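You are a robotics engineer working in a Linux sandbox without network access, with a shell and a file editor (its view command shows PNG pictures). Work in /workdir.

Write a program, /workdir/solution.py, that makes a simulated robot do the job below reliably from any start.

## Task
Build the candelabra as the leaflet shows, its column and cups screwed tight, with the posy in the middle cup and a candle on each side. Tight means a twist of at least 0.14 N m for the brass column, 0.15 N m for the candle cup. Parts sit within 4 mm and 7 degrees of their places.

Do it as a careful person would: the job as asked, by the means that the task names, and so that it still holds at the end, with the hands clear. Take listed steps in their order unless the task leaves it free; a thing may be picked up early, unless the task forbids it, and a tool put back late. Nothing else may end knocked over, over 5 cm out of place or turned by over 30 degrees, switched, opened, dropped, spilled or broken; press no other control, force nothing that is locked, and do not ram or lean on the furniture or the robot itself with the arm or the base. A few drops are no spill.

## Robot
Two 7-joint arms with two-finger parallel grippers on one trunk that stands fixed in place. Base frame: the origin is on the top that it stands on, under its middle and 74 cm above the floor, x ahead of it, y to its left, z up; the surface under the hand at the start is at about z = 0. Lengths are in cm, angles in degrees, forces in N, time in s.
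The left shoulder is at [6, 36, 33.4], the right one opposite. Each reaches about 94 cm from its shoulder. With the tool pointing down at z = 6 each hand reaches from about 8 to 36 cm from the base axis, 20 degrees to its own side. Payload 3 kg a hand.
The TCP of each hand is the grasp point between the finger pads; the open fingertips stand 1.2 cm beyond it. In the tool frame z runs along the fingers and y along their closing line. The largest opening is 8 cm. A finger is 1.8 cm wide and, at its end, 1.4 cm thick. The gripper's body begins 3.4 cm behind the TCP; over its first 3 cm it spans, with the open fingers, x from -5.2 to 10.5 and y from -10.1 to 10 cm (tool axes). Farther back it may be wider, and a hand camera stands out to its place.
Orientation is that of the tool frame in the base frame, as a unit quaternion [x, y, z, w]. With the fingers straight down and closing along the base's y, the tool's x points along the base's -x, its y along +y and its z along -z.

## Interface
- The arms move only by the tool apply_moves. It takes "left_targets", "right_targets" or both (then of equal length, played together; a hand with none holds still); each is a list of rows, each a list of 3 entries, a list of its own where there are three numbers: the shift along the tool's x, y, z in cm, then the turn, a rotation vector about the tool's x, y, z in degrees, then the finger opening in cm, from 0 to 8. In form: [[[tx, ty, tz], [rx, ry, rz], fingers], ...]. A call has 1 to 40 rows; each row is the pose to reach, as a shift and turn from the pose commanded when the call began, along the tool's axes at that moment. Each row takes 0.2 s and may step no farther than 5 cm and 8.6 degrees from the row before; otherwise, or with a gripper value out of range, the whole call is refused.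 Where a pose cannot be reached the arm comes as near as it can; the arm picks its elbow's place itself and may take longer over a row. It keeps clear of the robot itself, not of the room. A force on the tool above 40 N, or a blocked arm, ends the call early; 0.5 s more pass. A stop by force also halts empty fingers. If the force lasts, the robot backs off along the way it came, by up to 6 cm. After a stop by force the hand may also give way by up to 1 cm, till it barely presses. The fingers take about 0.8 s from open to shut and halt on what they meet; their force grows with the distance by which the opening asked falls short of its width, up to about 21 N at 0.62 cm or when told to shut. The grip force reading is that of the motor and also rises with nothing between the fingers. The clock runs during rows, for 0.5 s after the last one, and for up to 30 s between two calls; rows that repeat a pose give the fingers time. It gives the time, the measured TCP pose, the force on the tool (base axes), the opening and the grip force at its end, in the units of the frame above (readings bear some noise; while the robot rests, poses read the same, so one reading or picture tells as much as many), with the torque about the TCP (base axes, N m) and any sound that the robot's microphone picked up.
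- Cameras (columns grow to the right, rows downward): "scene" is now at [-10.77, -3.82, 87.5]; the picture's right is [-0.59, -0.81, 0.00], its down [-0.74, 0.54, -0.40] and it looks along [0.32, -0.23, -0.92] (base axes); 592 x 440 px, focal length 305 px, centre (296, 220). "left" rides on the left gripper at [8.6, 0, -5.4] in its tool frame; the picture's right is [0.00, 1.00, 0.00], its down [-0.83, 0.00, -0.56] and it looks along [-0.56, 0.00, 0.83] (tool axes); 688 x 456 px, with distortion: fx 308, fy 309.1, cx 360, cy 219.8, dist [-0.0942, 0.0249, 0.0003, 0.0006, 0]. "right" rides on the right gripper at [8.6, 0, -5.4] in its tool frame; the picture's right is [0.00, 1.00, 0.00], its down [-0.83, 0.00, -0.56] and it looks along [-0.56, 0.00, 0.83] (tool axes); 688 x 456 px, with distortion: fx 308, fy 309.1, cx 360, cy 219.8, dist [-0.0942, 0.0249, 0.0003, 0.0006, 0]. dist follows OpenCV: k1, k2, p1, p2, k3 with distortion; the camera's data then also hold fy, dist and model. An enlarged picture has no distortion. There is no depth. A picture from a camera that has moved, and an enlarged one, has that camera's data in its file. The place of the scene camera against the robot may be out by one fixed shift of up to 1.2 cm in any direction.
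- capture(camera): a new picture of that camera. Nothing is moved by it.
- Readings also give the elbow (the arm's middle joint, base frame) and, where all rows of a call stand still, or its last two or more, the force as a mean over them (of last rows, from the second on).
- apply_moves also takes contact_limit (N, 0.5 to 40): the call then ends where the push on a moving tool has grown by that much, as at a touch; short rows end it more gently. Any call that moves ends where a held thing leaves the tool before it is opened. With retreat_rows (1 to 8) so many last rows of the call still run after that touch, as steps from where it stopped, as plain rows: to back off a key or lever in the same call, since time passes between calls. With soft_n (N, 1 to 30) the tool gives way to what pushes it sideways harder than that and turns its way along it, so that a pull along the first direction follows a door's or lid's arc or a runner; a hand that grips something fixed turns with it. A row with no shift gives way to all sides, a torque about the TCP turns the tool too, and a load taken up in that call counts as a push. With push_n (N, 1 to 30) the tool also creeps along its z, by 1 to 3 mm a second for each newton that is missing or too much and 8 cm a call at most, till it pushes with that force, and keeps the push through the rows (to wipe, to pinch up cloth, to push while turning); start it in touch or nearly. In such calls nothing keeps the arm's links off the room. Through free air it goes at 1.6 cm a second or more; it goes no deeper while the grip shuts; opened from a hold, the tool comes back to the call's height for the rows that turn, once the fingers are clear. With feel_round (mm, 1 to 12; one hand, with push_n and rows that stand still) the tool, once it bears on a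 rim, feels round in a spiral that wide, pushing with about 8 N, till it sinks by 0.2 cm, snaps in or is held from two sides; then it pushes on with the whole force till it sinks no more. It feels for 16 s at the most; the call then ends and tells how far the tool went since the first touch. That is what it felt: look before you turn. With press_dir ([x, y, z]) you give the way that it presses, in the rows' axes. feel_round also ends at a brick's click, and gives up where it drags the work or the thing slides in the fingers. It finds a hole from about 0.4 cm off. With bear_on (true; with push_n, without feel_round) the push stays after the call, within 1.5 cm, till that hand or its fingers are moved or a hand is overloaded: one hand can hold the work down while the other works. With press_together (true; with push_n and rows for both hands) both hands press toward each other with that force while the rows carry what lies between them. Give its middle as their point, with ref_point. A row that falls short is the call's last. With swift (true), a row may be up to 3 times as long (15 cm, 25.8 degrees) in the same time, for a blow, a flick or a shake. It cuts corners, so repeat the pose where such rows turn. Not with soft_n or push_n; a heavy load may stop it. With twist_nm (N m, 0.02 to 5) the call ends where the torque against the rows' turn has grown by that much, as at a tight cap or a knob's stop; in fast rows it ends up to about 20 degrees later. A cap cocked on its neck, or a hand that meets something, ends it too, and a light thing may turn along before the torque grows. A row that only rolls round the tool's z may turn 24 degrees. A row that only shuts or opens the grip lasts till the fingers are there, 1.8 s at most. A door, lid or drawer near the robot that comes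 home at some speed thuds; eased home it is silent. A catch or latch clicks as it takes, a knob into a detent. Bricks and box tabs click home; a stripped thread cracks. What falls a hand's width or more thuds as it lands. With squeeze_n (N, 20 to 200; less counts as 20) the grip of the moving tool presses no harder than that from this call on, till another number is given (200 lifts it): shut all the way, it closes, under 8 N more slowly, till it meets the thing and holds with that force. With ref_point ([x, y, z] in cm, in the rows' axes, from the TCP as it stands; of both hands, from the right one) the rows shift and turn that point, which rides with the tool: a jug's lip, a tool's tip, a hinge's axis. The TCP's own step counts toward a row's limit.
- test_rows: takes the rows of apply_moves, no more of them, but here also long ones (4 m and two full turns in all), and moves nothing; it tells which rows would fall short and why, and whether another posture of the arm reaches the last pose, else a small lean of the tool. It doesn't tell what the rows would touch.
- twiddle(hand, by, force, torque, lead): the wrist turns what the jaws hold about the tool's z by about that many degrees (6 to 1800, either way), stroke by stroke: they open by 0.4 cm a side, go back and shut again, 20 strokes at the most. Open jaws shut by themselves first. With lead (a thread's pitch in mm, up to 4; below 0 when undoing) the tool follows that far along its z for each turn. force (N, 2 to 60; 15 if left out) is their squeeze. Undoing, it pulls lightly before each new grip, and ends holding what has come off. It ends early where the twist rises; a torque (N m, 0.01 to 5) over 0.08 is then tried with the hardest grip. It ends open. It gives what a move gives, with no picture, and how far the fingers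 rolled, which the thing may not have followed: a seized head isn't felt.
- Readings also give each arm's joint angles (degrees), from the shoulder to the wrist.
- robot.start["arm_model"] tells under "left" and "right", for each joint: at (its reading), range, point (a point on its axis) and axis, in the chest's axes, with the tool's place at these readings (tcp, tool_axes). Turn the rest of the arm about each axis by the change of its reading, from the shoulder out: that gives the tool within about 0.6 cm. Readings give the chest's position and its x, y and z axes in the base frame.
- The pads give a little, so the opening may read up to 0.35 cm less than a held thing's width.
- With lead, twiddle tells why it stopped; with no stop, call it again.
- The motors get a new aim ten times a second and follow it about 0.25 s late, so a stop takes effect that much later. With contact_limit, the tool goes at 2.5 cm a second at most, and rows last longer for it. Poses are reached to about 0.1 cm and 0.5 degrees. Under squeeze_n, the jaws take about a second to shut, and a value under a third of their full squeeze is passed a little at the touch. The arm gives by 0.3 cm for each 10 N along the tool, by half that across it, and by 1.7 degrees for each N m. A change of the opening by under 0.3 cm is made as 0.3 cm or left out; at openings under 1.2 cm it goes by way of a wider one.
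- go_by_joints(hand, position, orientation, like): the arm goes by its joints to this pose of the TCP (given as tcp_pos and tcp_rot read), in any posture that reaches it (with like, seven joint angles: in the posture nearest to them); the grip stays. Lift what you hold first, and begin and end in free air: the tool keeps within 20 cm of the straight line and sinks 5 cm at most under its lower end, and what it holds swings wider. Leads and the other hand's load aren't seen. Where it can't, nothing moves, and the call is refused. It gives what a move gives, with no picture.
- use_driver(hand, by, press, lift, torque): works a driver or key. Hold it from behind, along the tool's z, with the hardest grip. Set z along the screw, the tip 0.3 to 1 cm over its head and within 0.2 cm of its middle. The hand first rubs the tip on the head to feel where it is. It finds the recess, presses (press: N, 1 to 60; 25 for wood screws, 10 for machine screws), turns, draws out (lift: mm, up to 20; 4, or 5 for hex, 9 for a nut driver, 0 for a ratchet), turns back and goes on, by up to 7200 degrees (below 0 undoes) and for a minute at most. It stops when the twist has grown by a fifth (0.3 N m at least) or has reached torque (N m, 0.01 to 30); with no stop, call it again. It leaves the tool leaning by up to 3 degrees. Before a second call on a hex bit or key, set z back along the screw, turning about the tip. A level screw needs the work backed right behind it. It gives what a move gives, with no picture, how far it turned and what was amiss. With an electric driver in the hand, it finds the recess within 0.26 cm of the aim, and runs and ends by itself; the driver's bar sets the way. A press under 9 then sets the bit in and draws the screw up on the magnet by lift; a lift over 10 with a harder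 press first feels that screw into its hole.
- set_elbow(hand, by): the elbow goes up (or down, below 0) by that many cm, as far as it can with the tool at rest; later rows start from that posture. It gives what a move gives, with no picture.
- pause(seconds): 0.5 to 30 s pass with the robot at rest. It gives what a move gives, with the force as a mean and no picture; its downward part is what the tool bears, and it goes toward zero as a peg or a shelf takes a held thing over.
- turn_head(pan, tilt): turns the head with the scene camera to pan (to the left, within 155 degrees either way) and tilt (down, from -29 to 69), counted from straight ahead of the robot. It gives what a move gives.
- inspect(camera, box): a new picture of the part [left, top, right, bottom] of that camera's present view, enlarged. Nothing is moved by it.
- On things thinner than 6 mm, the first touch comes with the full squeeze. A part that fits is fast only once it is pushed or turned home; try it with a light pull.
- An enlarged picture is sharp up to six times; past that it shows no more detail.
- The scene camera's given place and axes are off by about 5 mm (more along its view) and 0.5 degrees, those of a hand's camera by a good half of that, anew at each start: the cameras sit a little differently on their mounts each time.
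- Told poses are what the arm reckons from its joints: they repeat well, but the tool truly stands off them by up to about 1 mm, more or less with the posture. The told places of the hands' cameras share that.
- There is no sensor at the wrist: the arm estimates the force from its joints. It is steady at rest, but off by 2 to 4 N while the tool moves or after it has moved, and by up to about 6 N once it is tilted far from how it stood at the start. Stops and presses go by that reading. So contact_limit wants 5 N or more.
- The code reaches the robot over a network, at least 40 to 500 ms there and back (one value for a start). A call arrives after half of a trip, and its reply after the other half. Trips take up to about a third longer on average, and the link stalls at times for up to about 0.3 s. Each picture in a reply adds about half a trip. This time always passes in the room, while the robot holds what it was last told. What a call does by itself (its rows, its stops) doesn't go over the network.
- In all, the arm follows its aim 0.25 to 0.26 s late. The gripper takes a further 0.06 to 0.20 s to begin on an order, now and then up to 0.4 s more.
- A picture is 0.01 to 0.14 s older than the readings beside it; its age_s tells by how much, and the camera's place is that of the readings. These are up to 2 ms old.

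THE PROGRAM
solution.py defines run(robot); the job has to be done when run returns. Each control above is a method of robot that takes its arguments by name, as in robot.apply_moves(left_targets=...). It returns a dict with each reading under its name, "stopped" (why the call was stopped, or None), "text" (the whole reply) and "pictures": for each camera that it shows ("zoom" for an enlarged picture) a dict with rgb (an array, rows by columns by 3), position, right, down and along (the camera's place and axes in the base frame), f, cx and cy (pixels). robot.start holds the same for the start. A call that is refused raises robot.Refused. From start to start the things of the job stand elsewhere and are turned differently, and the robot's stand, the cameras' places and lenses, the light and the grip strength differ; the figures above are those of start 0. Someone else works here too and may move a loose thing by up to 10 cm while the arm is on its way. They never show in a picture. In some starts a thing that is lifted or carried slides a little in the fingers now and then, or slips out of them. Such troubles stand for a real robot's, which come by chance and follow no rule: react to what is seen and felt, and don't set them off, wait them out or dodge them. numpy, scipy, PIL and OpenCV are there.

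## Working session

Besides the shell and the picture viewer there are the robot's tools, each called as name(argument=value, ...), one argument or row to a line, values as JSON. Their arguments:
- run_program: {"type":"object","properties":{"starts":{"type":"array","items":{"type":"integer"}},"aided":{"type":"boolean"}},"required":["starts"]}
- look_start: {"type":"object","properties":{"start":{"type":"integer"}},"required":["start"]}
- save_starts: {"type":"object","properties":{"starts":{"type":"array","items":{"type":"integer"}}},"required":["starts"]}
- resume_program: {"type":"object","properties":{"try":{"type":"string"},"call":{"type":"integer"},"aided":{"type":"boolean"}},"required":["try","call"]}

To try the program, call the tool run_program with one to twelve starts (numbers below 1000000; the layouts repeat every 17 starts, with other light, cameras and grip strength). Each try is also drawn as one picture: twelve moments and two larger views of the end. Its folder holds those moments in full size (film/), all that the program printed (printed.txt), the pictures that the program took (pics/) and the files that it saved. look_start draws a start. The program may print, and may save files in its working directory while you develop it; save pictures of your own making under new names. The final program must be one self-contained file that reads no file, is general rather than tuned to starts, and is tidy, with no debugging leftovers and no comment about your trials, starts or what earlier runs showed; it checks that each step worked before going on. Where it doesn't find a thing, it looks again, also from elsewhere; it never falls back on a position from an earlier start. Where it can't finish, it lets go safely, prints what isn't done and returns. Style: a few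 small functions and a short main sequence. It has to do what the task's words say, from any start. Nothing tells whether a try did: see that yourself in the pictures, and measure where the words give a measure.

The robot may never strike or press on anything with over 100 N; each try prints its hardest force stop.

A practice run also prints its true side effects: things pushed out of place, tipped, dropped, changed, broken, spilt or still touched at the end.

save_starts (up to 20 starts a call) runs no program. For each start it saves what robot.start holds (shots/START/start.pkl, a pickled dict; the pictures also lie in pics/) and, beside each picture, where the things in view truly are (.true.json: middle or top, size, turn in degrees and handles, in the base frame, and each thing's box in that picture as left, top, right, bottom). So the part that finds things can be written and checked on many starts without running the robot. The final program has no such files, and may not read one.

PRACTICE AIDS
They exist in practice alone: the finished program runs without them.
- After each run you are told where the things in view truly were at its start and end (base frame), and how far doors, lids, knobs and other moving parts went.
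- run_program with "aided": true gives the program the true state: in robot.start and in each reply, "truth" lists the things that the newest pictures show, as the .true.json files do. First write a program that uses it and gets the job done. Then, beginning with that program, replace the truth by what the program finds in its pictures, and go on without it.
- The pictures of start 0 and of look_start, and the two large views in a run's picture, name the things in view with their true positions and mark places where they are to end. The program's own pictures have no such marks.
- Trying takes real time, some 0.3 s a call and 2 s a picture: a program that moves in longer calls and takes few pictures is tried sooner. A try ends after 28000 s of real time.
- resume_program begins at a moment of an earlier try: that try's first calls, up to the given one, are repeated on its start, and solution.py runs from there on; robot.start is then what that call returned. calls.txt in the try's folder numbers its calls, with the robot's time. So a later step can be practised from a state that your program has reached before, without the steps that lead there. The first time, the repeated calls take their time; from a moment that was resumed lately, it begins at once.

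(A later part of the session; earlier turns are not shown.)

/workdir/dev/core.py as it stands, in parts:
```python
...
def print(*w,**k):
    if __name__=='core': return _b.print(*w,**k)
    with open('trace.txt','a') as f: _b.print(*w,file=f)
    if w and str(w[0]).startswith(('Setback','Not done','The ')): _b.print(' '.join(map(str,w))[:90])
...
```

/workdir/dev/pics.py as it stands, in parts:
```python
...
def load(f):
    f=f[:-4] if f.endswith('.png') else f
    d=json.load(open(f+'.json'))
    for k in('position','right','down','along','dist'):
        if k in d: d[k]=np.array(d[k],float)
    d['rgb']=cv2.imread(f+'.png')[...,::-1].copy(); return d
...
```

run_program(
  starts=[68,70,71,72,73,75,76,77,81,84],
  aided=true,
)

```text
start 68: the program ran to its end; ended at 1662 s after 1041 calls; force stops 1, the hardest at 40 N; side effects: none; picture: runs/040_start68/film.png
truly, at the start (base frame, cm): candelabra foot middle [24.1, -22.4, 1.7], turned 97.0 degrees; candelabra branch middle [28.1, -38.1, 3.5], turned 5.0 degrees; drip dish middle [10.9, -0.1, 2.2], turned 101.0 degrees; drip dish middle [17.8, 1.2, 2.2], turned 101.0 degrees; drip dish middle [24.7, 2.6, 2.2], turned 101.0 degrees; short dinner candle middle [31.0, -45.9, 7.1], turned 114.0 degrees; brass column middle [12.5, -16.3, 1.4], turned -42.0 degrees; candle cup middle [12.3, -6.8, 2.5], turned 101.0 degrees; candle cup middle [34.0, -11.7, 1.7], turned -47.0 degrees; candle cup middle [26.0, -4.1, 2.5], turned 101.0 degrees; candelabra leaflet middle [51.9, -32.8, 13.3], turned -93.0 degrees; candle holder block middle [24.7, -48.6, 1.5], turned -66.0 degrees; white rose middle [31.8, 16.0, 8.9], turned 90.0 degrees; branch holder middle [36.2, -24.0, 1.5],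 turned -90.0 degrees; red ranunculus middle [35.3, 22.0, 8.7], turned 90.0 degrees; pink dahlia middle [24.9, 16.0, 8.6], turned 90.0 degrees
truly, at the end (base frame, cm): candelabra foot middle [40.1, -5.9, 1.7], turned 143.0 degrees; candelabra branch middle [40.1, -6.0, 11.0], turned -112.0 degrees; drip dish middle [43.3, 2.2, 14.0], turned -145.0 degrees; drip dish middle [36.9, -14.0, 14.0], turned 126.0 degrees; drip dish middle [40.2, -5.9, 14.0], turned 67.0 degrees; short dinner candle middle [43.4, 2.2, 21.1], turned 79.0 degrees; short dinner candle middle [36.9, -14.1, 21.1], turned 108.0 degrees; taped posy middle [40.1, -5.9, 19.6], turned 172.0 degrees; brass column middle [40.1, -5.9, 6.1], turned 2.0 degrees; candle cup middle [43.4, 2.2, 15.5], turned -148.0 degrees; candle cup middle [40.1, -6.0, 15.5], turned -57.0 degrees; candle cup middle [36.9, -14.1, 15.5], turned 109.0 degrees
Setback: the foot is not where it was seen
Setback: the column is not where it was seen
The candelabra is built.

start 70: the program ran to its end; ended at 1860 s after 1093 calls; force stops 1, the hardest at 40 N; side effects: none; picture: runs/040_start70/film.png
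truly, at the start (base frame, cm): candelabra foot middle [14.8, -1.5, 1.7], turned 132.0 degrees; candelabra branch middle [28.6, 2.4, 3.5], turned -92.0 degrees; drip dish middle [25.2, 24.1, 2.2], turned 94.0 degrees; drip dish middle [32.2, 24.6, 2.2], turned 94.0 degrees; drip dish middle [39.2, 25.1, 2.2], turned 94.0 degrees; short dinner candle middle [25.5, -26.5, 7.1], turned 118.0 degrees; short dinner candle middle [31.5, -23.2, 7.1], turned 118.0 degrees; taped posy middle [9.2, -17.9, 1.9], turned 113.0 degrees; brass column middle [3.5, 15.3, 1.4], turned -117.0 degrees; candle cup middle [13.9, 19.4, 1.7], turned -148.0 degrees; candle cup middle [16.6, 11.8, 1.7], turned -122.0 degrees; candle cup middle [40.8, 16.4, 2.5], turned -98.0 degrees; white rose middle [31.8, 41.0, 8.9], turned 90.0 degrees; red ranunculus middle [35.4, 47.0, 8.7], turned 90.0 degrees; candelabra leaflet middle [56.2, 0.4, 13.3], turned -87.0 degrees; purple rose middle [28.3, 47.0, 8.9], turned 90.0 degrees
truly, at the end (base frame, cm): candelabra foot middle [15.2, -1.2, 1.7], turned 116.0 degrees; candelabra branch middle [15.2, -1.2, 11.0], turned -65.0 degrees; drip dish middle [11.6, 6.7, 14.0], turned -136.0 degrees; drip dish middle [18.8, -9.2, 14.0], turned 86.0 degrees; drip dish middle [15.2, -1.2, 14.0], turned 74.0 degrees; short dinner candle middle [11.5, 6.8, 21.1], turned 164.0 degrees; short dinner candle middle [18.9, -9.2, 21.1], turned 116.0 degrees; taped posy middle [15.2, -1.2, 19.6], turned -13.0 degrees; brass column middle [15.2, -1.2, 6.1], turned -11.0 degrees; candle cup middle [11.5, 6.8, 15.5], turned -124.0 degrees; candle cup middle [15.2, -1.2, 15.5], turned -15.0 degrees; candle cup middle [18.9, -9.2, 15.5], turned -141.0 degrees;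 yellow ranunculus middle [21.4, 47.0, 8.6], turned 90.0 degrees; purple rose middle [28.3, 47.0, 8.9], turned 90.0 degrees; pink dahlia middle [24.9, 41.0, 8.6], turned 90.0 degrees
Setback: the column could not be put down
Setback: flipped on purpose
Setback: the dish is not where it was seen
The candelabra is built.

start 71: the program ran to its end; ended at 1531 s after 892 calls; force stops 0; side effects: none; picture: runs/040_start71/film.png
truly, at the start (base frame, cm): candelabra foot middle [15.9, -13.1, 1.7], turned -172.0 degrees; candelabra branch middle [32.2, -4.9, 4.4], turned -79.0 degrees; drip dish middle [18.3, 26.9, 2.2], turned 78.0 degrees; drip dish middle [25.1, 25.4, 2.2], turned 78.0 degrees; drip dish middle [32.0, 24.0, 2.2], turned 78.0 degrees; short dinner candle middle [32.5, -29.6, 7.1], turned 120.0 degrees; short dinner candle middle [38.4, -26.2, 7.1], turned 120.0 degrees; taped posy middle [3.7, -19.7, 1.9], turned -86.0 degrees; brass column middle [17.2, 0.5, 1.4], turned -179.0 degrees; candle cup middle [16.9, 20.2, 2.5], turned 78.0 degrees; candle cup middle [21.0, 10.0, 1.7], turned -165.0 degrees; candle cup middle [30.6, 17.3, 2.5], turned 78.0 degrees; candelabra leaflet middle [51.5, 3.9, 13.3], turned -93.0 degrees; candle holder block middle [32.5, -29.6, 1.5], turned -60.0 degrees; branch holder middle [32.2, -4.9, 1.5], turned -79.0 degrees; white rose middle [31.8, 36.0, 8.9], turned 90.0 degrees
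truly, at the end (base frame, cm): candelabra foot middle [24.8, -5.5, 1.7], turned -150.0 degrees; drip dish middle [16.2, -4.1, 14.0], turned -156.0 degrees; drip dish middle [33.5, -6.8, 14.0], turned 20.0 degrees; drip dish middle [24.8, -5.5, 14.0], turned 64.0 degrees; short dinner candle middle [16.1, -4.0, 21.1], turned 163.0 degrees; short dinner candle middle [33.5, -6.9, 21.1], turned 157.0 degrees; taped posy middle [24.8, -5.4, 19.6], turned -4.0 degrees; candle cup middle [24.8, -5.4, 15.5], turned -149.0 degrees; candle cup middle [16.1, -4.0, 15.5], turned 152.0 degrees; candle cup middle [33.5, -6.9, 15.5], turned 63.0 degrees; yellow ranunculus middle [21.4, 42.0, 8.6], turned 90.0 degrees
The candelabra is built.

start 72: the program ran to its end; ended at 2306 s after 1170 calls; force stops 0; side effects: none; picture: runs/040_start72/film.png
truly, at the start (base frame, cm): candelabra foot middle [19.6, -28.7, 1.7], turned -14.0 degrees; candelabra branch middle [30.5, -35.7, 1.3], turned -91.0 degrees; drip dish middle [24.6, -5.4, 2.2], turned 88.0 degrees; drip dish middle [31.6, -5.7, 2.2], turned 88.0 degrees; drip dish middle [38.6, -5.9, 2.2], turned 88.0 degrees; short dinner candle middle [28.2, -60.0, 7.1], turned 105.0 degrees; brass column middle [27.3, -47.9, 1.4], turned 168.0 degrees; candle cup middle [5.5, -22.8, 1.7], turned 34.0 degrees; candle cup middle [31.3, -12.5, 2.5], turned 88.0 degrees; candle cup middle [38.3, -12.7, 2.5], turned 88.0 degrees; candelabra leaflet middle [53.9, -25.7, 13.3], turned -90.0 degrees; white rose middle [31.8, 6.0, 8.9], turned 90.0 degrees; red ranunculus middle [35.4, 12.0, 8.7], turned 90.0 degrees; branch holder middle [38.8, -38.8, 1.5], turned -92.0 degrees; purple rose middle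 [28.3, 12.0, 8.9], turned 90.0 degrees; pink dahlia middle [24.9, 6.0, 8.6], turned 90.0 degrees
truly, at the end (base frame, cm): candelabra foot middle [39.2, -22.5, 1.7], turned 103.0 degrees; candelabra branch middle [39.3, -22.5, 11.0], turned 35.0 degrees; drip dish middle [39.3, -22.5, 14.0], turned -72.0 degrees; drip dish middle [32.1, -27.5, 14.0], turned -87.0 degrees; drip dish middle [46.5, -17.4, 14.0], turned -58.0 degrees; short dinner candle middle [46.5, -17.5, 21.1], turned 66.0 degrees; short dinner candle middle [32.1, -27.5, 21.1], turned 171.0 degrees; taped posy middle [39.3, -22.4, 19.6], turned 83.0 degrees; brass column middle [39.2, -22.5, 6.1], turned 144.0 degrees; candle cup middle [39.3, -22.5, 15.5], turned 67.0 degrees; candle cup middle [32.1, -27.5, 15.5], turned 15.0 degrees; candle cup middle [46.5, -17.5, 15.5], turned 159.0 degrees
Setback: the posy is not where it was seen
Setback: the posy is not where it was seen
The candelabra is built.

start 73: the program ran to its end; ended at 2069 s after 1155 calls; force stops 1, the hardest at 40 N; side effects: none; picture: runs/040_start73/film.png
truly, at the start (base frame, cm): candelabra foot middle [15.4, -6.0, 1.7], turned -89.0 degrees; candelabra branch middle [42.4, -1.0, 1.3], turned 87.0 degrees; drip dish middle [25.7, 36.6, 2.2], turned 87.0 degrees; drip dish middle [32.7, 36.2, 2.2], turned 87.0 degrees; drip dish middle [39.7, 35.9, 2.2], turned 87.0 degrees; short dinner candle middle [23.8, -17.6, 7.1], turned 84.0 degrees; short dinner candle middle [30.5, -18.3, 7.1], turned 84.0 degrees; taped posy middle [14.8, 8.0, 1.9], turned -76.0 degrees; brass column middle [14.3, 15.9, 1.4], turned 2.0 degrees; candle cup middle [15.0, 24.6, 1.7], turned 46.0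 degrees; candle cup middle [25.9, 4.7, 1.7], turned -29.0 degrees; candle cup middle [39.3, 29.1, 2.5], turned 87.0 degrees; red ranunculus middle [35.4, 52.0, 8.7], turned 90.0 degrees; white rose middle [31.8, 46.0, 8.9], turned 90.0 degrees; purple rose middle [28.3, 52.0, 8.9], turned 90.0 degrees; candelabra leaflet middle [56.1, 2.2, 13.3], turned -96.0 degrees
truly, at the end (base frame, cm): candelabra foot middle [39.6, -21.4, 1.7], turned -177.0 degrees; candelabra branch middle [39.6, -21.4, 11.0], turned -20.0 degrees; drip dish middle [31.4, -18.4, 14.1], turned -160.0 degrees; drip dish middle [47.8, -24.4, 14.0], turned 82.0 degrees; drip dish middle [39.6, -21.4, 14.0], turned -113.0 degrees; short dinner candle middle [47.9, -24.5, 21.1], turned -99.0 degrees; short dinner candle middle [30.1, -18.2, 7.1], turned 85.0 degrees; taped posy middle [39.7, -21.4, 19.6], turned 29.0 degrees; brass column middle [39.6, -21.4, 6.1], turned 17.0 degrees; candle cup middle [39.6, -21.4, 15.5], turned 49.0 degrees; candle cup middle [31.3, -18.3, 15.5], turned -7.0 degrees; yellow ranunculus middle [21.4, 52.0, 8.6], turned 90.0 degrees; purple rose middle [28.3, 52.0, 8.9], turned 90.0 degrees; pink dahlia middle [24.9, 46.0, 8.6], turned 90.0 degrees
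truly, parts that move: brown carton left top flap turns from 90 (shut) to 0 (open) degrees: 0 at the start, 0 to 0 on the way, 0 at the end; brown carton left wall turns from 90 (shut) to 0 (open) degrees: 2 at the start, 2 to 2 on the way, 2 at the end; brown carton left bottom flap turns from 90 (shut) to 0 (open) degrees: 0 at the start, 0 to 0 on the way, 0 at the end
Setback: the column does not go into its place
Setback: the candle is not where it was seen
Setback: no candle is seen
Setback: no candle is seen
Setback: no candle is seen
Setback: no candle is seen
Setback: no candle is seen
Not done: a candle is not in place

start 75: the program ran to its end; ended at 1562 s after 958 calls; force stops 0; side effects: none; picture: runs/040_start75/film.png
truly, at the start (base frame, cm): candelabra foot middle [24.3, 0.5, 1.7], turned 170.0 degrees; candelabra branch middle [31.0, 14.0, 3.5], turned -159.0 degrees; drip dish middle [25.5, 35.7, 2.2], turned 69.0 degrees; drip dish middle [32.0, 33.2, 2.2], turned 69.0 degrees; drip dish middle [38.6, 30.7, 2.2], turned 69.0 degrees; short dinner candle middle [16.5, -11.7, 7.1], turned 93.0 degrees; short dinner candle middle [23.3, -11.4, 7.1], turned 93.0 degrees; taped posy middle [5.8, -12.8, 4.7], turned -106.0 degrees; brass column middle [11.3, -2.3, 1.4], turned 112.0 degrees; candle cup middle [3.9, 19.9, 1.7], turned 119.0 degrees; candle cup middle [29.6, 26.8, 2.5], turned 69.0 degrees; candle cup middle [36.2, 24.3, 2.5], turned 69.0 degrees; red ranunculus middle [35.3, 52.0, 8.7], turned 90.0 degrees; white rose middle [31.8, 46.0, 8.9], turned 90.0 degrees; purple rose middle [28.3, 52.0, 8.9], turned 90.0 degrees; pink dahlia middle [24.8, 46.0, 8.6], turned 90.0 degrees
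truly, at the end (base frame, cm): candelabra foot middle [24.4, 0.3, 1.7], turned 165.0 degrees; candelabra branch middle [24.4, 0.3, 11.0], turned 154.0 degrees; drip dish middle [16.6, 4.1, 14.0], turned 162.0 degrees; drip dish middle [32.3, -3.5, 14.0], turned 89.0 degrees; drip dish middle [24.5, 0.3, 14.0], turned 28.0 degrees; short dinner candle middle [16.5, 4.2, 21.1], turned 52.0 degrees; short dinner candle middle [32.3, -3.5, 21.1], turned 156.0 degrees; taped posy middle [24.4, 0.4, 19.6], turned -146.0 degrees; brass column middle [24.4, 0.3, 6.1], turned -88.0 degrees; candle cup middle [24.4, 0.3, 15.5], turned 168.0 degrees; candle cup middle [32.3, -3.5, 15.5], turned 99.0 degrees; candle cup middle [16.5, 4.2, 15.5], turned 140.0 degrees; yellow ranunculus middle [21.3, 52.0, 8.6], turned 90.0 degrees; purple rose middle [28.3, 52.0, 8.9], turned 90.0 degrees; pink dahlia middle [24.8, 46.0, 8.6], turned 90.0 degrees
truly, parts that move: brown carton left top flap turns from 90 (shut) to 0 (open) degrees: 0 at the start, 0 to 0 on the way, 0 at the end
Setback: the posy could not be gripped
The candelabra is built.

start 76: the program ran to its end; ended at 1960 s after 1074 calls; force stops 0; side effects: none; picture: runs/040_start76/film.png
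truly, at the start (base frame, cm): candelabra foot middle [16.8, -4.0, 1.7], turned 5.0 degrees; candelabra branch middle [43.0, 9.8, 3.5], turned 93.0 degrees; drip dish middle [23.1, 36.0, 2.2], turned 78.0 degrees; drip dish middle [29.9, 34.5, 2.2], turned 78.0 degrees; drip dish middle [36.7, 33.0, 2.2], turned 78.0 degrees; short dinner candle middle [32.3, -16.9, 7.1], turned 77.0 degrees; short dinner candle middle [39.0, -18.4, 7.1], turned 77.0 degrees; taped posy middle [9.8, -21.3, 1.9], turned 29.0 degrees; brass column middle [27.7, 10.4, 1.4], turned -104.0 degrees; candle cup middle [22.4, 18.2, 1.7], turned 63.0 degrees; candle cup middle [26.7, -2.1, 1.7], turned -29.0 degrees; candle cup middle [35.3, 26.4, 2.5], turned 78.0 degrees; candelabra leaflet middle [57.1, -1.4, 13.3], turned -88.0 degrees; red ranunculus middle [35.4, 52.0, 8.7], turned 90.0 degrees; white rose middle [31.8, 46.0, 8.9], turned 90.0 degrees; candle holder block middle [32.3, -16.9, 1.5], turned -103.0 degrees
truly, at the end (base frame, cm): candelabra foot middle [14.6, -1.7, 1.7], turned -22.0 degrees; candelabra branch middle [14.7, -1.7, 11.0], turned -69.0 degrees; drip dish middle [17.9, -9.9, 14.0], turned 9.0 degrees; drip dish middle [11.5, 6.5, 14.0], turned 110.0 degrees; drip dish middle [14.7, -1.7, 14.0], turned -53.0 degrees; short dinner candle middle [17.9, -9.9, 21.1], turned 53.0 degrees; short dinner candle middle [11.5, 6.5, 21.1], turned 128.0 degrees; taped posy middle [14.6, -1.7, 19.6], turned -124.0 degrees; brass column middle [14.6, -1.7, 6.1], turned 67.0 degrees; candle cup middle [17.9, -9.9, 15.5], turned -74.0 degrees; candle cup middle [14.7, -1.7, 15.5], turned 154.0 degrees; candle cup middle [11.4, 6.5, 15.5], turned 122.0 degrees; yellow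 ranunculus middle [21.4, 52.0, 8.6], turned 90.0 degrees; purple rose middle [28.3, 52.0, 8.9], turned 90.0 degrees; pink dahlia middle [24.9, 46.0, 8.6], turned 90.0 degrees
truly, parts that move: brown carton left top flap turns from 90 (shut) to 0 (open) degrees: 0 at the start, 0 to 0 on the way, 0 at the end; brown carton left wall turns from 90 (shut) to 0 (open) degrees: 2 at the start, 2 to 2 on the way, 2 at the end; brown carton left bottom flap turns from 90 (shut) to 0 (open) degrees: 0 at the start, 0 to 0 on the way, 0 at the end
Setback: the posy could not be gripped
Setback: the posy could not be gripped
The candelabra is built.

start 77: the program ran to its end; ended at 1710 s after 1021 calls; force stops 0; side effects: none; picture: runs/040_start77/film.png
truly, at the start (base frame, cm): candelabra foot middle [23.1, 10.2, 1.7], turned 106.0 degrees; candelabra branch middle [36.0, 1.2, 4.4], turned -107.0 degrees; drip dish middle [22.6, 30.9, 2.2], turned 88.0 degrees; drip dish middle [29.6, 30.6, 2.2], turned 88.0 degrees; drip dish middle [36.5, 30.4, 2.2], turned 88.0 degrees; short dinner candle middle [17.9, -16.2, 7.1], turned 98.0 degrees; short dinner candle middle [24.7, -15.2, 7.1], turned 98.0 degrees; taped posy middle [26.0, -29.6, 1.9], turned -131.0 degrees; candle cup middle [15.7, 23.5, 1.4], turned 92.0 degrees; candle cup middle [29.3, 23.8, 2.5], turned 88.0 degrees; candle cup middle [36.3, 23.6, 2.5], turned 88.0 degrees; red ranunculus middle [35.3, 52.0, 8.7], turned 90.0 degrees; white rose middle [31.8, 46.0, 8.9], turned 90.0 degrees; purple rose middle [28.3, 52.0, 8.9], turned 90.0 degrees; pink dahlia middle [24.8, 46.0, 8.6], turned 90.0 degrees; candelabra leaflet middle [56.4, 11.9, 13.3], turned -88.0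 degrees
truly, at the end (base frame, cm): candelabra foot middle [22.5, 8.8, 1.7], turned 107.0 degrees; candelabra branch middle [22.5, 8.9, 11.0], turned -172.0 degrees; drip dish middle [31.2, 10.0, 14.0], turned 144.0 degrees; drip dish middle [22.4, 8.8, 14.0], turned 20.0 degrees; drip dish middle [13.7, 7.7, 14.0], turned 131.0 degrees; short dinner candle middle [31.2, 10.1, 21.1], turned 47.0 degrees; short dinner candle middle [13.8, 7.7, 21.1], turned 32.0 degrees; taped posy middle [22.4, 8.9, 19.6], turned -138.0 degrees; brass column middle [22.5, 8.8, 6.1], turned -149.0 degrees; candle cup middle [22.5, 8.9, 15.5], turned -12.0 degrees; candle cup middle [13.7, 7.7, 15.5], turned 136.0 degrees; candle cup middle [31.2, 10.1, 15.5], turned 148.0 degrees; yellow ranunculus middle [21.3, 52.0, 8.6], turned 90.0 degrees; purple rose middle [28.3, 52.0, 8.9], turned 90.0 degrees; pink dahlia middle [24.8, 46.0, 8.6], turned 90.0 degrees
truly, parts that move: brown carton left wall turns from 90 (shut) to 0 (open) degrees: 2 at the start, 2 to 2 on the way, 2 at the end; brown carton left bottom flap turns from 90 (shut) to 0 (open) degrees: 0 at the start, 0 to 0 on the way, 0 at the end
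Setback: flipped on purpose
Setback: the dish is not where it was seen
The candelabra is built.

start 81: the program ran to its end; ended at 2148 s after 1076 calls; force stops 0; side effects: none; picture: runs/040_start81/film.png
truly, at the start (base frame, cm): candelabra foot middle [24.8, -2.1, 1.7], turned -92.0 degrees; candelabra branch middle [41.5, 0.9, 1.3], turned -91.0 degrees; drip dish middle [21.7, 32.5, 2.2], turned 90.0 degrees; drip dish middle [28.7, 32.5, 2.2], turned 90.0 degrees; drip dish middle [35.7, 32.5, 2.2], turned 90.0 degrees; short dinner candle middle [31.0, -20.3, 7.1], turned 100.0 degrees; short dinner candle middle [37.7, -19.1, 7.1], turned 100.0 degrees; taped posy middle [6.0, -17.1, 1.9], turned -154.0 degrees; brass column middle [23.7, 13.7, 1.4], turned 107.0 degrees; candle cup middle [7.3, 22.2, 1.7], turned 167.0 degrees; candle cup middle [34.8, 16.7, 1.7], turned -98.0 degrees; candle cup middle [39.8, 21.9, 1.7], turned 30.0 degrees; candelabra leaflet middle [54.4, -1.2, 13.3], turned -91.0 degrees; red ranunculus middle [35.4, 52.0, 8.7], turned 90.0 degrees; white rose middle [31.8, 46.0, 8.9], turned 90.0 degrees; purple rose middle [28.3, 52.0, 8.9], turned 90.0 degrees
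truly, at the end (base frame, cm): candelabra foot middle [26.3, -0.4, 1.7], turned -103.0 degrees; candelabra branch middle [26.3, -0.4, 11.0], turned -90.0 degrees; drip dish middle [26.3, 8.3, 14.0], turned 17.0 degrees; drip dish middle [26.3, -9.1, 14.0], turned 91.0 degrees; drip dish middle [26.3, -0.4, 14.0], turned 45.0 degrees; short dinner candle middle [26.2, 8.4, 21.1], turned 100.0 degrees; short dinner candle middle [26.2, -9.1, 21.1], turned 10.0 degrees; taped posy middle [26.3, -0.4, 19.6], turned -69.0 degrees; brass column middle [26.3, -0.4, 6.1], turned 94.0 degrees; candle cup middle [26.3, -0.4, 15.5], turned 80.0 degrees; candle cup middle [26.3, 8.4, 15.5], turned -64.0 degrees; candle cup middle [26.2, -9.2, 15.5], turned 9.0 degrees; yellow ranunculus middle [21.4, 52.0, 8.6], turned 90.0 degrees; purple rose middle [28.3, 52.0, 8.9], turned 90.0 degrees; pink dahlia middle [24.9, 46.0, 8.6], turned 90.0 degrees
truly, parts that move: brown carton left top flap turns from 90 (shut) to 0 (open) degrees: 0 at the start, 0 to 0 on the way, 0 at the end; brown carton left wall turns from 90 (shut) to 0 (open) degrees: 2 at the start, 2 to 2 on the way, 2 at the end; brown carton left bottom flap turns from 90 (shut) to 0 (open) degrees: 0 at the start, 0 to 0 on the way, 0 at the end
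Setback: no clear way for the left arm
Setback: flipped on purpose
Setback: the dish is not where it was seen
The candelabra is built.

start 84: the program ran to its end; ended at 2076 s after 1186 calls; force stops 1, the hardest at 40 N; side effects: none; picture: runs/040_start84/film.png
truly, at the start (base frame, cm): candelabra foot middle [15.3, 0.9, 1.7], turned 114.0 degrees; candelabra branch middle [27.7, 10.3, 1.3], turned -92.0 degrees; drip dish middle [24.7, 36.7, 2.2], turned 71.0 degrees; drip dish middle [31.3, 34.4, 2.2], turned 71.0 degrees; drip dish middle [37.9, 32.0, 2.2], turned 71.0 degrees; short dinner candle middle [32.0, -17.6, 7.1], turned 87.0 degrees; short dinner candle middle [38.8, -18.0, 7.1], turned 87.0 degrees; taped posy middle [8.8, -12.4, 1.9], turned -69.0 degrees; brass column middle [2.3, 18.3, 1.4], turned 54.0 degrees; candle cup middle [22.5, 30.3, 2.5], turned 71.0 degrees; candle cup middle [29.1, 28.0, 2.5], turned 71.0 degrees; candle cup middle [35.7, 25.6, 2.5], turned 71.0 degrees; red ranunculus middle [35.3, 52.0, 8.7], turned 90.0 degrees; white rose middle [31.8, 46.0, 8.9], turned 90.0 degrees; purple rose middle [28.3, 52.0, 8.9], turned 90.0 degrees; candelabra leaflet middle [55.8, 11.9, 13.3], turned -85.0 degrees
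truly, at the end (base frame, cm): candelabra foot middle [13.2, 2.2, 1.7], turned 91.0 degrees; candelabra branch middle [13.2, 2.2, 11.0], turned -94.0 degrees; drip dish middle [13.7, 10.9, 14.0], turned -154.0 degrees; drip dish middle [12.6, -6.6, 14.0], turned 127.0 degrees; drip dish middle [13.2, 2.2, 14.0], turned 67.0 degrees; short dinner candle middle [13.7, 11.0, 21.1], turned 85.0 degrees; short dinner candle middle [12.6, -6.6, 21.1], turned 10.0 degrees; taped posy middle [13.2, 2.1, 19.6], turned -72.0 degrees; brass column middle [13.2, 2.2, 6.1], turned -132.0 degrees; candle cup middle [13.2, 2.2, 15.5], turned -117.0 degrees; candle cup middle [13.7, 10.9, 15.5], turned 91.0 degrees; candle cup middle [12.6, -6.6, 15.5], turned -90.0 degrees; yellow ranunculus middle [21.3, 52.0, 8.6], turned 90.0 degrees; purple rose middle [28.3, 52.0, 8.9], turned 90.0 degrees; pink dahlia middle [24.8, 46.0, 8.6], turned 90.0 degrees
truly, parts that move: brown carton left wall turns from 90 (shut) to 0 (open) degrees: 2 at the start, 2 to 2 on the way, 2 at the end; brown carton left top flap turns from 90 (shut) to 0 (open) degrees: 0 at the start, 0 to 0 on the way, 0 at the end
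Setback: the cup was lost
Setback: no clear way for the right arm
Setback: the cup was lost
The candelabra is built.
```

```bash
cd /workdir && dev/sh 040_start73 1200 2100 230 | grep -v astray | grep -v "stroke\|yaw" | tail -32; ls runs/040_start73 | grep survey
```

```text
[ 1307] MOVE cup [15.1 24.5 1.7] left lean 52 z2.3 -> ('station', array([26.4, 14.6, 3.2])) cost 16.1 cpu 373
[ 1323] look cup [15.06 24.46 1.65] moved [-0.05 -0.05 -0.04] 0.0deg q 0.87 x 0.74 err [ 0.06 -0.14 -0.05]
[ 1341] MOVE cup [26.5 15. 1.7] right lean 0 z2.5 -> 0.0 cost 9.2 cpu 378
[ 1367] look cup [26.59 15.24 1.7 ] moved [0.09 0.24 0. ] 0.0deg q 0.98 x 0.70 err [-0.01 0.04 0. ]
[ 1561] MOVE posy [15.1 7.8 1.9] right lean -75 z3.9 -> 0.0 cost 7.0 cpu 387
[ 1584] look posy [14.64 8.06 1.63] moved [-0.42 0.3 -0.31] 7.3deg q 0.99 x 1.00 err [-0.16 0.06 -0.27]
[ 1615] MOVE candle [ 23.9 -17.6 7.1] right lean -42 z8.4 -> -8.8 cost 6.8 cpu 393
[ 1626] look candle [ 23.73 -17.87 7.12] moved [-0.18 -0.27 0.01] 0.0deg q 0.76 x 0.82 err [-0.07 -0.27 0.02]
[ 1661] MOVE candle [ 30.7 -18.3 7.1] right lean 75 z7.5 -> 8.8 cost 7.5 cpu 398
[ 1673] look candle [ 30.78 -19.04 7.16] moved [ 0.1 -0.76 0.06] 0.0deg q 0.33 x 0.83 err [ 0.68 -0.84 0.06]
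Setback: the candle is not where it was seen
[ 1748] survey 1747.9 []
Setback: no candle is seen
[ 1816] survey 1816.4 []
[ 1816] rehearsal: no candle is seen
[ 1816] rehearsal: no candle is seen
[ 1816] rehearsal: no candle is seen
[ 1816] rehearsal: no candle is seen
Setback: no candle is seen
[ 1905] survey 1905.0 []
Setback: no candle is seen
[ 1970] survey 1969.8 []
Setback: no candle is seen
[ 2032] survey 2032.0 []
[ 2032] rehearsal: no candle is seen
[ 2032] rehearsal: no candle is seen
[ 2032] rehearsal: no candle is seen
[ 2032] rehearsal: no candle is seen
Setback: no candle is seen
Not done: a candle is not in place
survey_0073.pkl
survey_0424.pkl
survey_1747.pkl
survey_1816.pkl
survey_1905.pkl
survey_1969.pkl
survey_2032.pkl
```

```bash
cd /workdir && for r in 68 70 73 84; do echo == $r; grep -n "40 N\|force" runs/040_start$r/trace.txt | cut -c1-220 | head -3; python3 - <<E
import pickle
f=open('/workdir/runs/040_start$r/calls.pkl','rb')
while 1:
    try: c,a,r=pickle.load(f)
    except EOFError: break
    s=r.get('stopped')
    if s and ('40' in s or 'above' in s or 'over ' in s): print(r['t'],c,a,s[:200])
E
done
```

```text
== 68
237.8 apply_moves {'squeeze_n': 200} stopped in row 1 (right hand): the force on the tool passed its limit at 40 N (the readings are from after the stop); the commanded pose is now the measured one
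== 70
176.2 apply_moves {} stopped in row 2 (right hand): the force on the tool passed its limit at 40 N (the readings are from after the stop); the commanded pose is now the measured one
== 73
115.0 apply_moves {'squeeze_n': 200} stopped in row 1 (right hand): the force on the tool passed its limit at 40 N (the readings are from after the stop); the commanded pose is now the measured one
== 84
297.9 apply_moves {} stopped in row 5 (right hand): the force on the tool passed its limit at 40 N (the readings are from after the stop); the commanded pose is now the measured one
```

```bash
cd /workdir && dev/sh 040_start73 0 1300 200 | grep -v astray | grep -v "stroke\|yaw" | head -50; ls dev/tickets; grep -H "turn " runs/040_*/trace.txt | cut -c1-100
```

```text
[ 2] left mount [ 0.08 0.35 -0.26 -0.04 -0.06 -0.17]
[ 5] right mount [ 0.06 -0.29 0.56 0.05 -0.11 -0.03]
[ 73] survey 73.2 [('foot', 15.6, -6.1, 1.7, 0), ('branch', 42.6, -1.0, 1.3, 92), ('dish', 32.8, 36.3, 2.2, 0), ('dish', 39.8, 35.9, 2.2, 0), ('dish', 25.7, 36.7, 2.2, 0), ('column', 14.4, 15.9, 1.4, 
[ 73] site [ 40. -18.] 120 5.2 8 2
[ 73] site [ 40. -22.5] 90 5.36 8 12
[ 73] MOVE foot [15.6 -6.1 1.7] right lean 10 z3.2 -> 0.0 cost 6.0 cpu 168
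[ 110] look foot [15.36 -5.85 1.69] moved [-0.21 0.23 0.03] 0.0deg q 0.93 x 0.98 err [-0.04 0.15 -0.01]
[ 135] MOVE column [14.4 15.9 1.4] right lean -52 z5.9 -> ('station', array([20.9, -3. , 6.8])) cost 12.2 cpu 178
[ 155] look column [14.25 15.84 1.39] moved [-0.16 -0.01 -0.02] 1.2deg q 0.81 x 0.90 err [-0.05 -0.06 -0.01]
[ 186] MOVE column [20.5 -3. 3.5] right lean 0 z6.0 -> 0.0 cost 5.6 cpu 183
[ 193] look column [20.7 -3.04 3.48] moved [ 0.2 -0.04 -0.02] 0.0deg q 0.93 x 0.70 err [-0.2 0.06 -0.02]
Setback: the column does not go into its place
[ 424] survey 424.5 [('branch', 42.6, -0.9, 1.3, 92), ('dish', 39.8, 35.9, 2.1, 0), ('dish', 32.8, 36.2, 2.1, 0), ('dish', 25.8, 36.6, 2.1, 0), ('cup', 26.1, 4.6, 1.7, 0), ('cup', 15.1, 24.5, 1.7, 0),
[ 424] MOVE column [20.7 -3. 3.5] right lean 0 z6.0 -> 0.0 cost 10.2 cpu 227
[ 610] MOVE branch [42.6 -0.9 1.3] right lean -90 z2.5 -> ('station', array([28.5, -4.5, 2.1])) cost -0.1 cpu 235
[ 623] look branch [42.29 -1. 1.3 ] moved [-0.33 -0.05 -0.01] 0.1deg q 0.82 x 0.90 err [-0.11 0. -0. ]
[ 623] MOVE branch [42.3 -1. 1.3] right lean -80 z2.7 -> ('station', array([28.9, -4.5, 2.5])) cost -1.3 cpu 246
[ 637] look branch [42.28 -1.03 1.3 ] moved [-0.01 -0.03 0. ] 0.2deg q 0.88 x 0.88 err [-0.12 -0.03 0. ]
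[ 656] turn 75
[ 656] MOVE branch [29.5 -4.5 1.3] right lean 65 z6.0 -> 0.0 cost 7.6 cpu 316
[ 694] look branch [29.5 -4.41 1.29] moved [0. 0.09 0.01] 0.1deg q 0.82 x 0.84 err [-0.2 0.09 -0.01]
[ 725] MOVE dish [39.8 35.9 2.1] left lean -15 z1.0 -> 0.0 cost 6.0 cpu 321
[ 756] look dish [39.75 35.93 2.18] moved [-0.04 0.03 0.03] 0.0deg q 0.97 x 0.95 err [ 0.05 0.03 -0.02]
[ 805] MOVE dish [32.8 36.2 2.1] right lean -15 z1.0 -> -8.8 cost 7.3 cpu 332
[ 827] look dish [32.63 36.21 2.15] moved [-0.17 -0.01 0.01] 0.0deg q 0.99 x 0.93 err [-0.07 0.01 -0.05]
[ 867] MOVE dish [25.8 36.6 2.1] left lean 45 z0.9 -> 8.8 cost 7.7 cpu 339
[ 885] look dish [25.69 36.44 2.09] moved [-0.07 -0.2 -0.05] 0.0deg q 0.98 x 0.93 err [-0.01 -0.16 -0.11]
[ 933] MOVE cup [26.1 4.6 1.7] right lean 0 z2.5 -> -8.8 cost 2.0 cpu 349
[ 960] look cup [25.85 4.77 1.69] moved [-0.23 0.13 -0. ] 0.0deg q 0.94 x 0.73 err [-0.05 0.07 -0.01]
[ 1109] MOVE cup [39.4 29. 2.5] left lean 0 z2.5 -> 8.8 cost 2.6 cpu 357
[ 1133] look cup [39.39 29.13 2.52] moved [-0.04 0.09 0.02] 0.0deg q 0.94 x 0.85 err [0.09 0.03 0.02]
0
1
2
3
4
5
6
7
8
9
f1
f2
f4
runs/040_start71/trace.txt:[ 1228]   turn 30
runs/040_start73/trace.txt:[  656]   turn 75
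runs/040_start75/trace.txt:[ 1161]   turn 30
runs/040_start76/trace.txt:[ 1560]   turn -75
runs/040_start84/trace.txt:[ 1767]   turn 30
```

View /workdir/runs/040_start73/film.png

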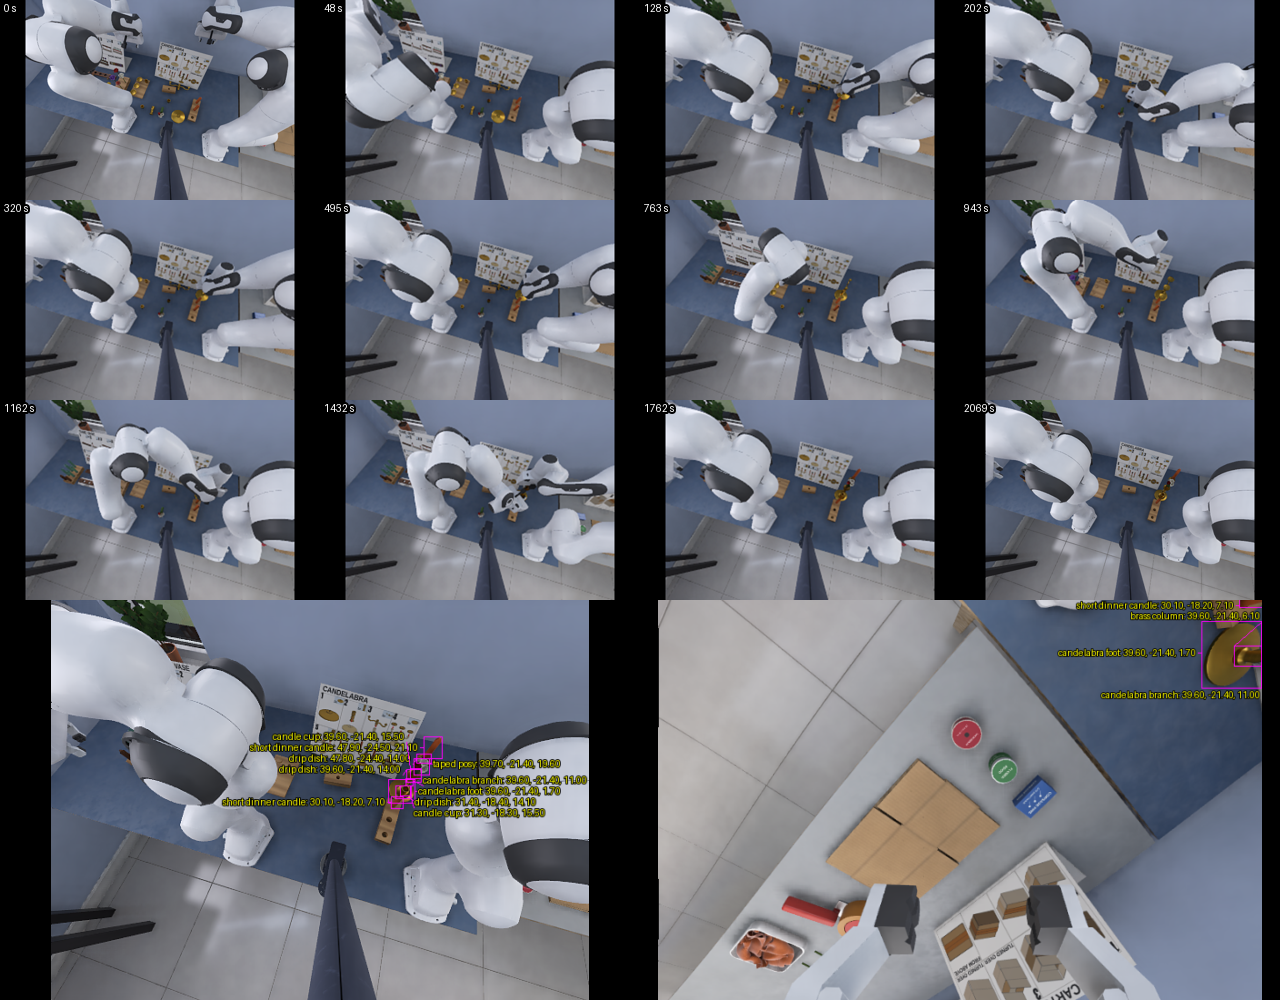

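```bash
cd /workdir && echo 73; dev/lg 040_start73 170 105 135 | grep -v astray; dev/lg 040_start73 150 195 480 | grep -v astray | cut -c1-150 | head -44
```

```text
73
[ 110] look foot [15.36 -5.85 1.69] moved [-0.21 0.23 0.03] 0.0deg q 0.93 x 0.98 err [-0.04 0.15 -0.01]
[ 115] gap 3.37 3.0
[ 128] load foot [ 39.88 -22.49 4.71] moved [-0.1 -0.06 -0.12] 0.3deg q 0.81 x 1.00 err [-0.02 0.01 0.01]
[ 128] load foot [ 39.89 -22.49 4.72] moved [ 0. 0. -0.] 0.0deg q 0.82 x 1.00 err [-0.01 0.01 0.02]
[ 133] lowered 0.03 [ 1.4 0.7 -9.3] row 6 (right hand): touch
[ 135] sight foot [ 39.99 -22.45 1.69] moved [-0.01 0.05 -0.01] 0.0deg q 0.95 x 0.98 err [ 0.09 0.05 -0.01]
[ 135] MOVE column [14.4 15.9 1.4] right lean -52 z5.9 -> ('station', array([20.9, -3. , 6.8])) cost 12.2 cpu 178
[ 198] gap 2.51 2.6
[ 206] load column [ 39.93 -22.34 10.08] moved [-0. 0.01 0.08] 0.5deg q 0.97 x 1.00 err [-0.17 0.06 -0.02]
[ 212] support foot [ 39.84 -22.37 1.75] moved [-0.15 0.08 0.05] 0.1deg q 0.63 x 0.00 err [-0.06 0.13 0.05]
[ 212] tip [0. 0.01 0. ] 0.6
[ 212] load column [ 39.93 -22.43 9.99] moved [ 0. 0. -0.] 0.1deg q 0.98 x 1.00 err [-0.17 0.07 -0.01]
[ 220] lowered 0.18 [ 2. 0. -1.7] row 9 (right hand): touch
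[ 222] lowered 0.15 [ 2.7 -0.8 -2. ] row 4 (right hand): touch
[ 225] sight foot [ 39.87 -22.33 1.71] moved [ 0.03 0.03 -0.04] 0.1deg q 0.97 x 0.97 err [-0.03 0.17 0.01]
[ 225] on stud [-0.04 -0.02 0.72] [-0.02 0.03 0.68]
[ 238] support foot [ 39.78 -22.36 1.76] moved [-0.06 -0. 0.06] 0.1deg q 0.70 x 0.00 err [-0.12 0.14 0.06]
[ 238] tip [0. 0. 0.01] 0.65
[ 238] load column [ 39.51 -22.65 9.78] moved [-0.56 -0.14 -0.24] 0.4deg q 0.48 x 0.00 err [-0.59 -0.15 -0.22]
[ 247] lowered 0.16 [ 1.8 0.8 -1.8] row 9 (right hand): touch
[ 249] lowered 0.16 [ 0.9 1. -1.6] row 3 (right hand): touch
[ 252] sight foot [ 39.87 -22.38 1.7 ] moved [ 0.09 -0.02 -0.08] 0.1deg q 0.97 x 0.97 err [-0.03 0.12 -0. ]
[ 252] on stud [-0.07 -0.07 0.74] [-0.01 -0.05 0.66]
[ 264] support foot [ 39.81 -22.41 1.77] moved [ 0.02 -0.05 0.07] 0.2deg q 0.79 x 0.00 err [-0.09 0.09 0.07]
[ 264] tip [ 0.01 -0.01 0. ] 0.83
[ 264] load column [ 39.98 -22.36 9.93] moved [ 0.03 0.01 -0.01] 0.6deg q 0.97 x 1.00 err [-0.12 0.04 0.03]
[ 272] lowered 0.17 [ 0.6 -1. -0.6] row 9 (right hand): touch
[ 274] lowered 0.19 [ 1. -1. -1.7] row 3 (right hand): touch
[ 277] sight foot [ 39.83 -22.4 1.7 ] moved [ 0.21 0.07 -0.07] 0.1deg q 0.98 x 0.98 err [-0.07 0.1 0. ]
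[ 277] on stud [-0.28 -0.28 0.79] [-0.17 -0.04 0.72]
[ 289] support foot [ 39.79 -22.44 1.76] moved [-0.02 -0.02 0.06] 0.1deg q 0.79 x 0.00 err [-0.11 0.06 0.06]
[ 289] tip [ 0.01 -0. 0. ] 0.82
[ 289] load column [ 39.51 -22.64 9.76] moved [-0.57 -0.14 -0.18] 0.9deg q 0.41 x 0.00 err [-0.59 -0.24 -0.24]
[ 299] lowered 0.22 [ 1.5 -1. -2.1] row 9 (right hand): touch
[ 300] lowered 0.24 [ 2. 0.2 -2.3] row 3 (right hand): touch
[ 303] sight foot [ 39.83 -22.4 1.67] moved [-0.16 -0. -0.09] 0.2deg q 0.96 x 0.97 err [-0.07 0.1 -0.03]
[ 303] on stud [ 0.01 -0.01 0.71] [-0.16 -0.02 0.62]
[ 316] support foot [ 39.81 -22.42 1.75] moved [0.01 0.02 0.05] 0.2deg q 0.77 x 0.00 err [-0.09 0.08 0.05]
[ 316] tip [ 0.01 -0.01 0.01] 0.76
[ 316] load column [ 39.93 -22.37 9.97] moved [-0.04 -0.01 0.01] 0.9deg q 0.96 x 1.00 err [-0.17 0.03 -0.03]
[ 324] lowered 0.18 [ 1.2 0.7 -1.7] row 8 (right hand): touch
[ 325] lowered 0.18 [ 1.6 0.4 -1.8] row 4 (right hand): touch
[ 328] sight foot [ 39.83 -22.43 1.69] moved [-0.03 0.2 -0.07] 0.1deg q 0.98 x 0.97 err [-0.07 0.07 -0.01]
[ 328] on stud [ 0.04 -0.16 0.77] [-0.07 0.04 0.7 ]
[ 341] support foot [ 39.82 -22.44 1.78] moved [ 0.01 -0.01 0.08] 0.1deg q 0.73 x 0.00 err [-0.08 0.06 0.08]
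[ 341] tip [ 0.02 -0.01 0.01] 0.76
[ 341] load column [ 39.91 -22.41 9.92] moved [-0. -0. 0.01] 0.2deg q 0.99 x 1.00 err [-0.09 0.09 0.02]
[ 349] lowered 0.2 [ 0.2 1.2 -2.7] row 9 (right hand): touch
[ 350] lowered 0.17 [-1.4 1.2 -3.1] row 3 (right hand): touch
[ 354] sight foot [ 39.82 -22.41 1.69] moved [ 0.03 -0.16 -0.1 ] 0.2deg q 0.95 x 0.97 err [-0.08 0.09 -0.01]
[ 354] on stud [-0.07 0.03 0.77] [-0.02 -0.1 0.67]
```

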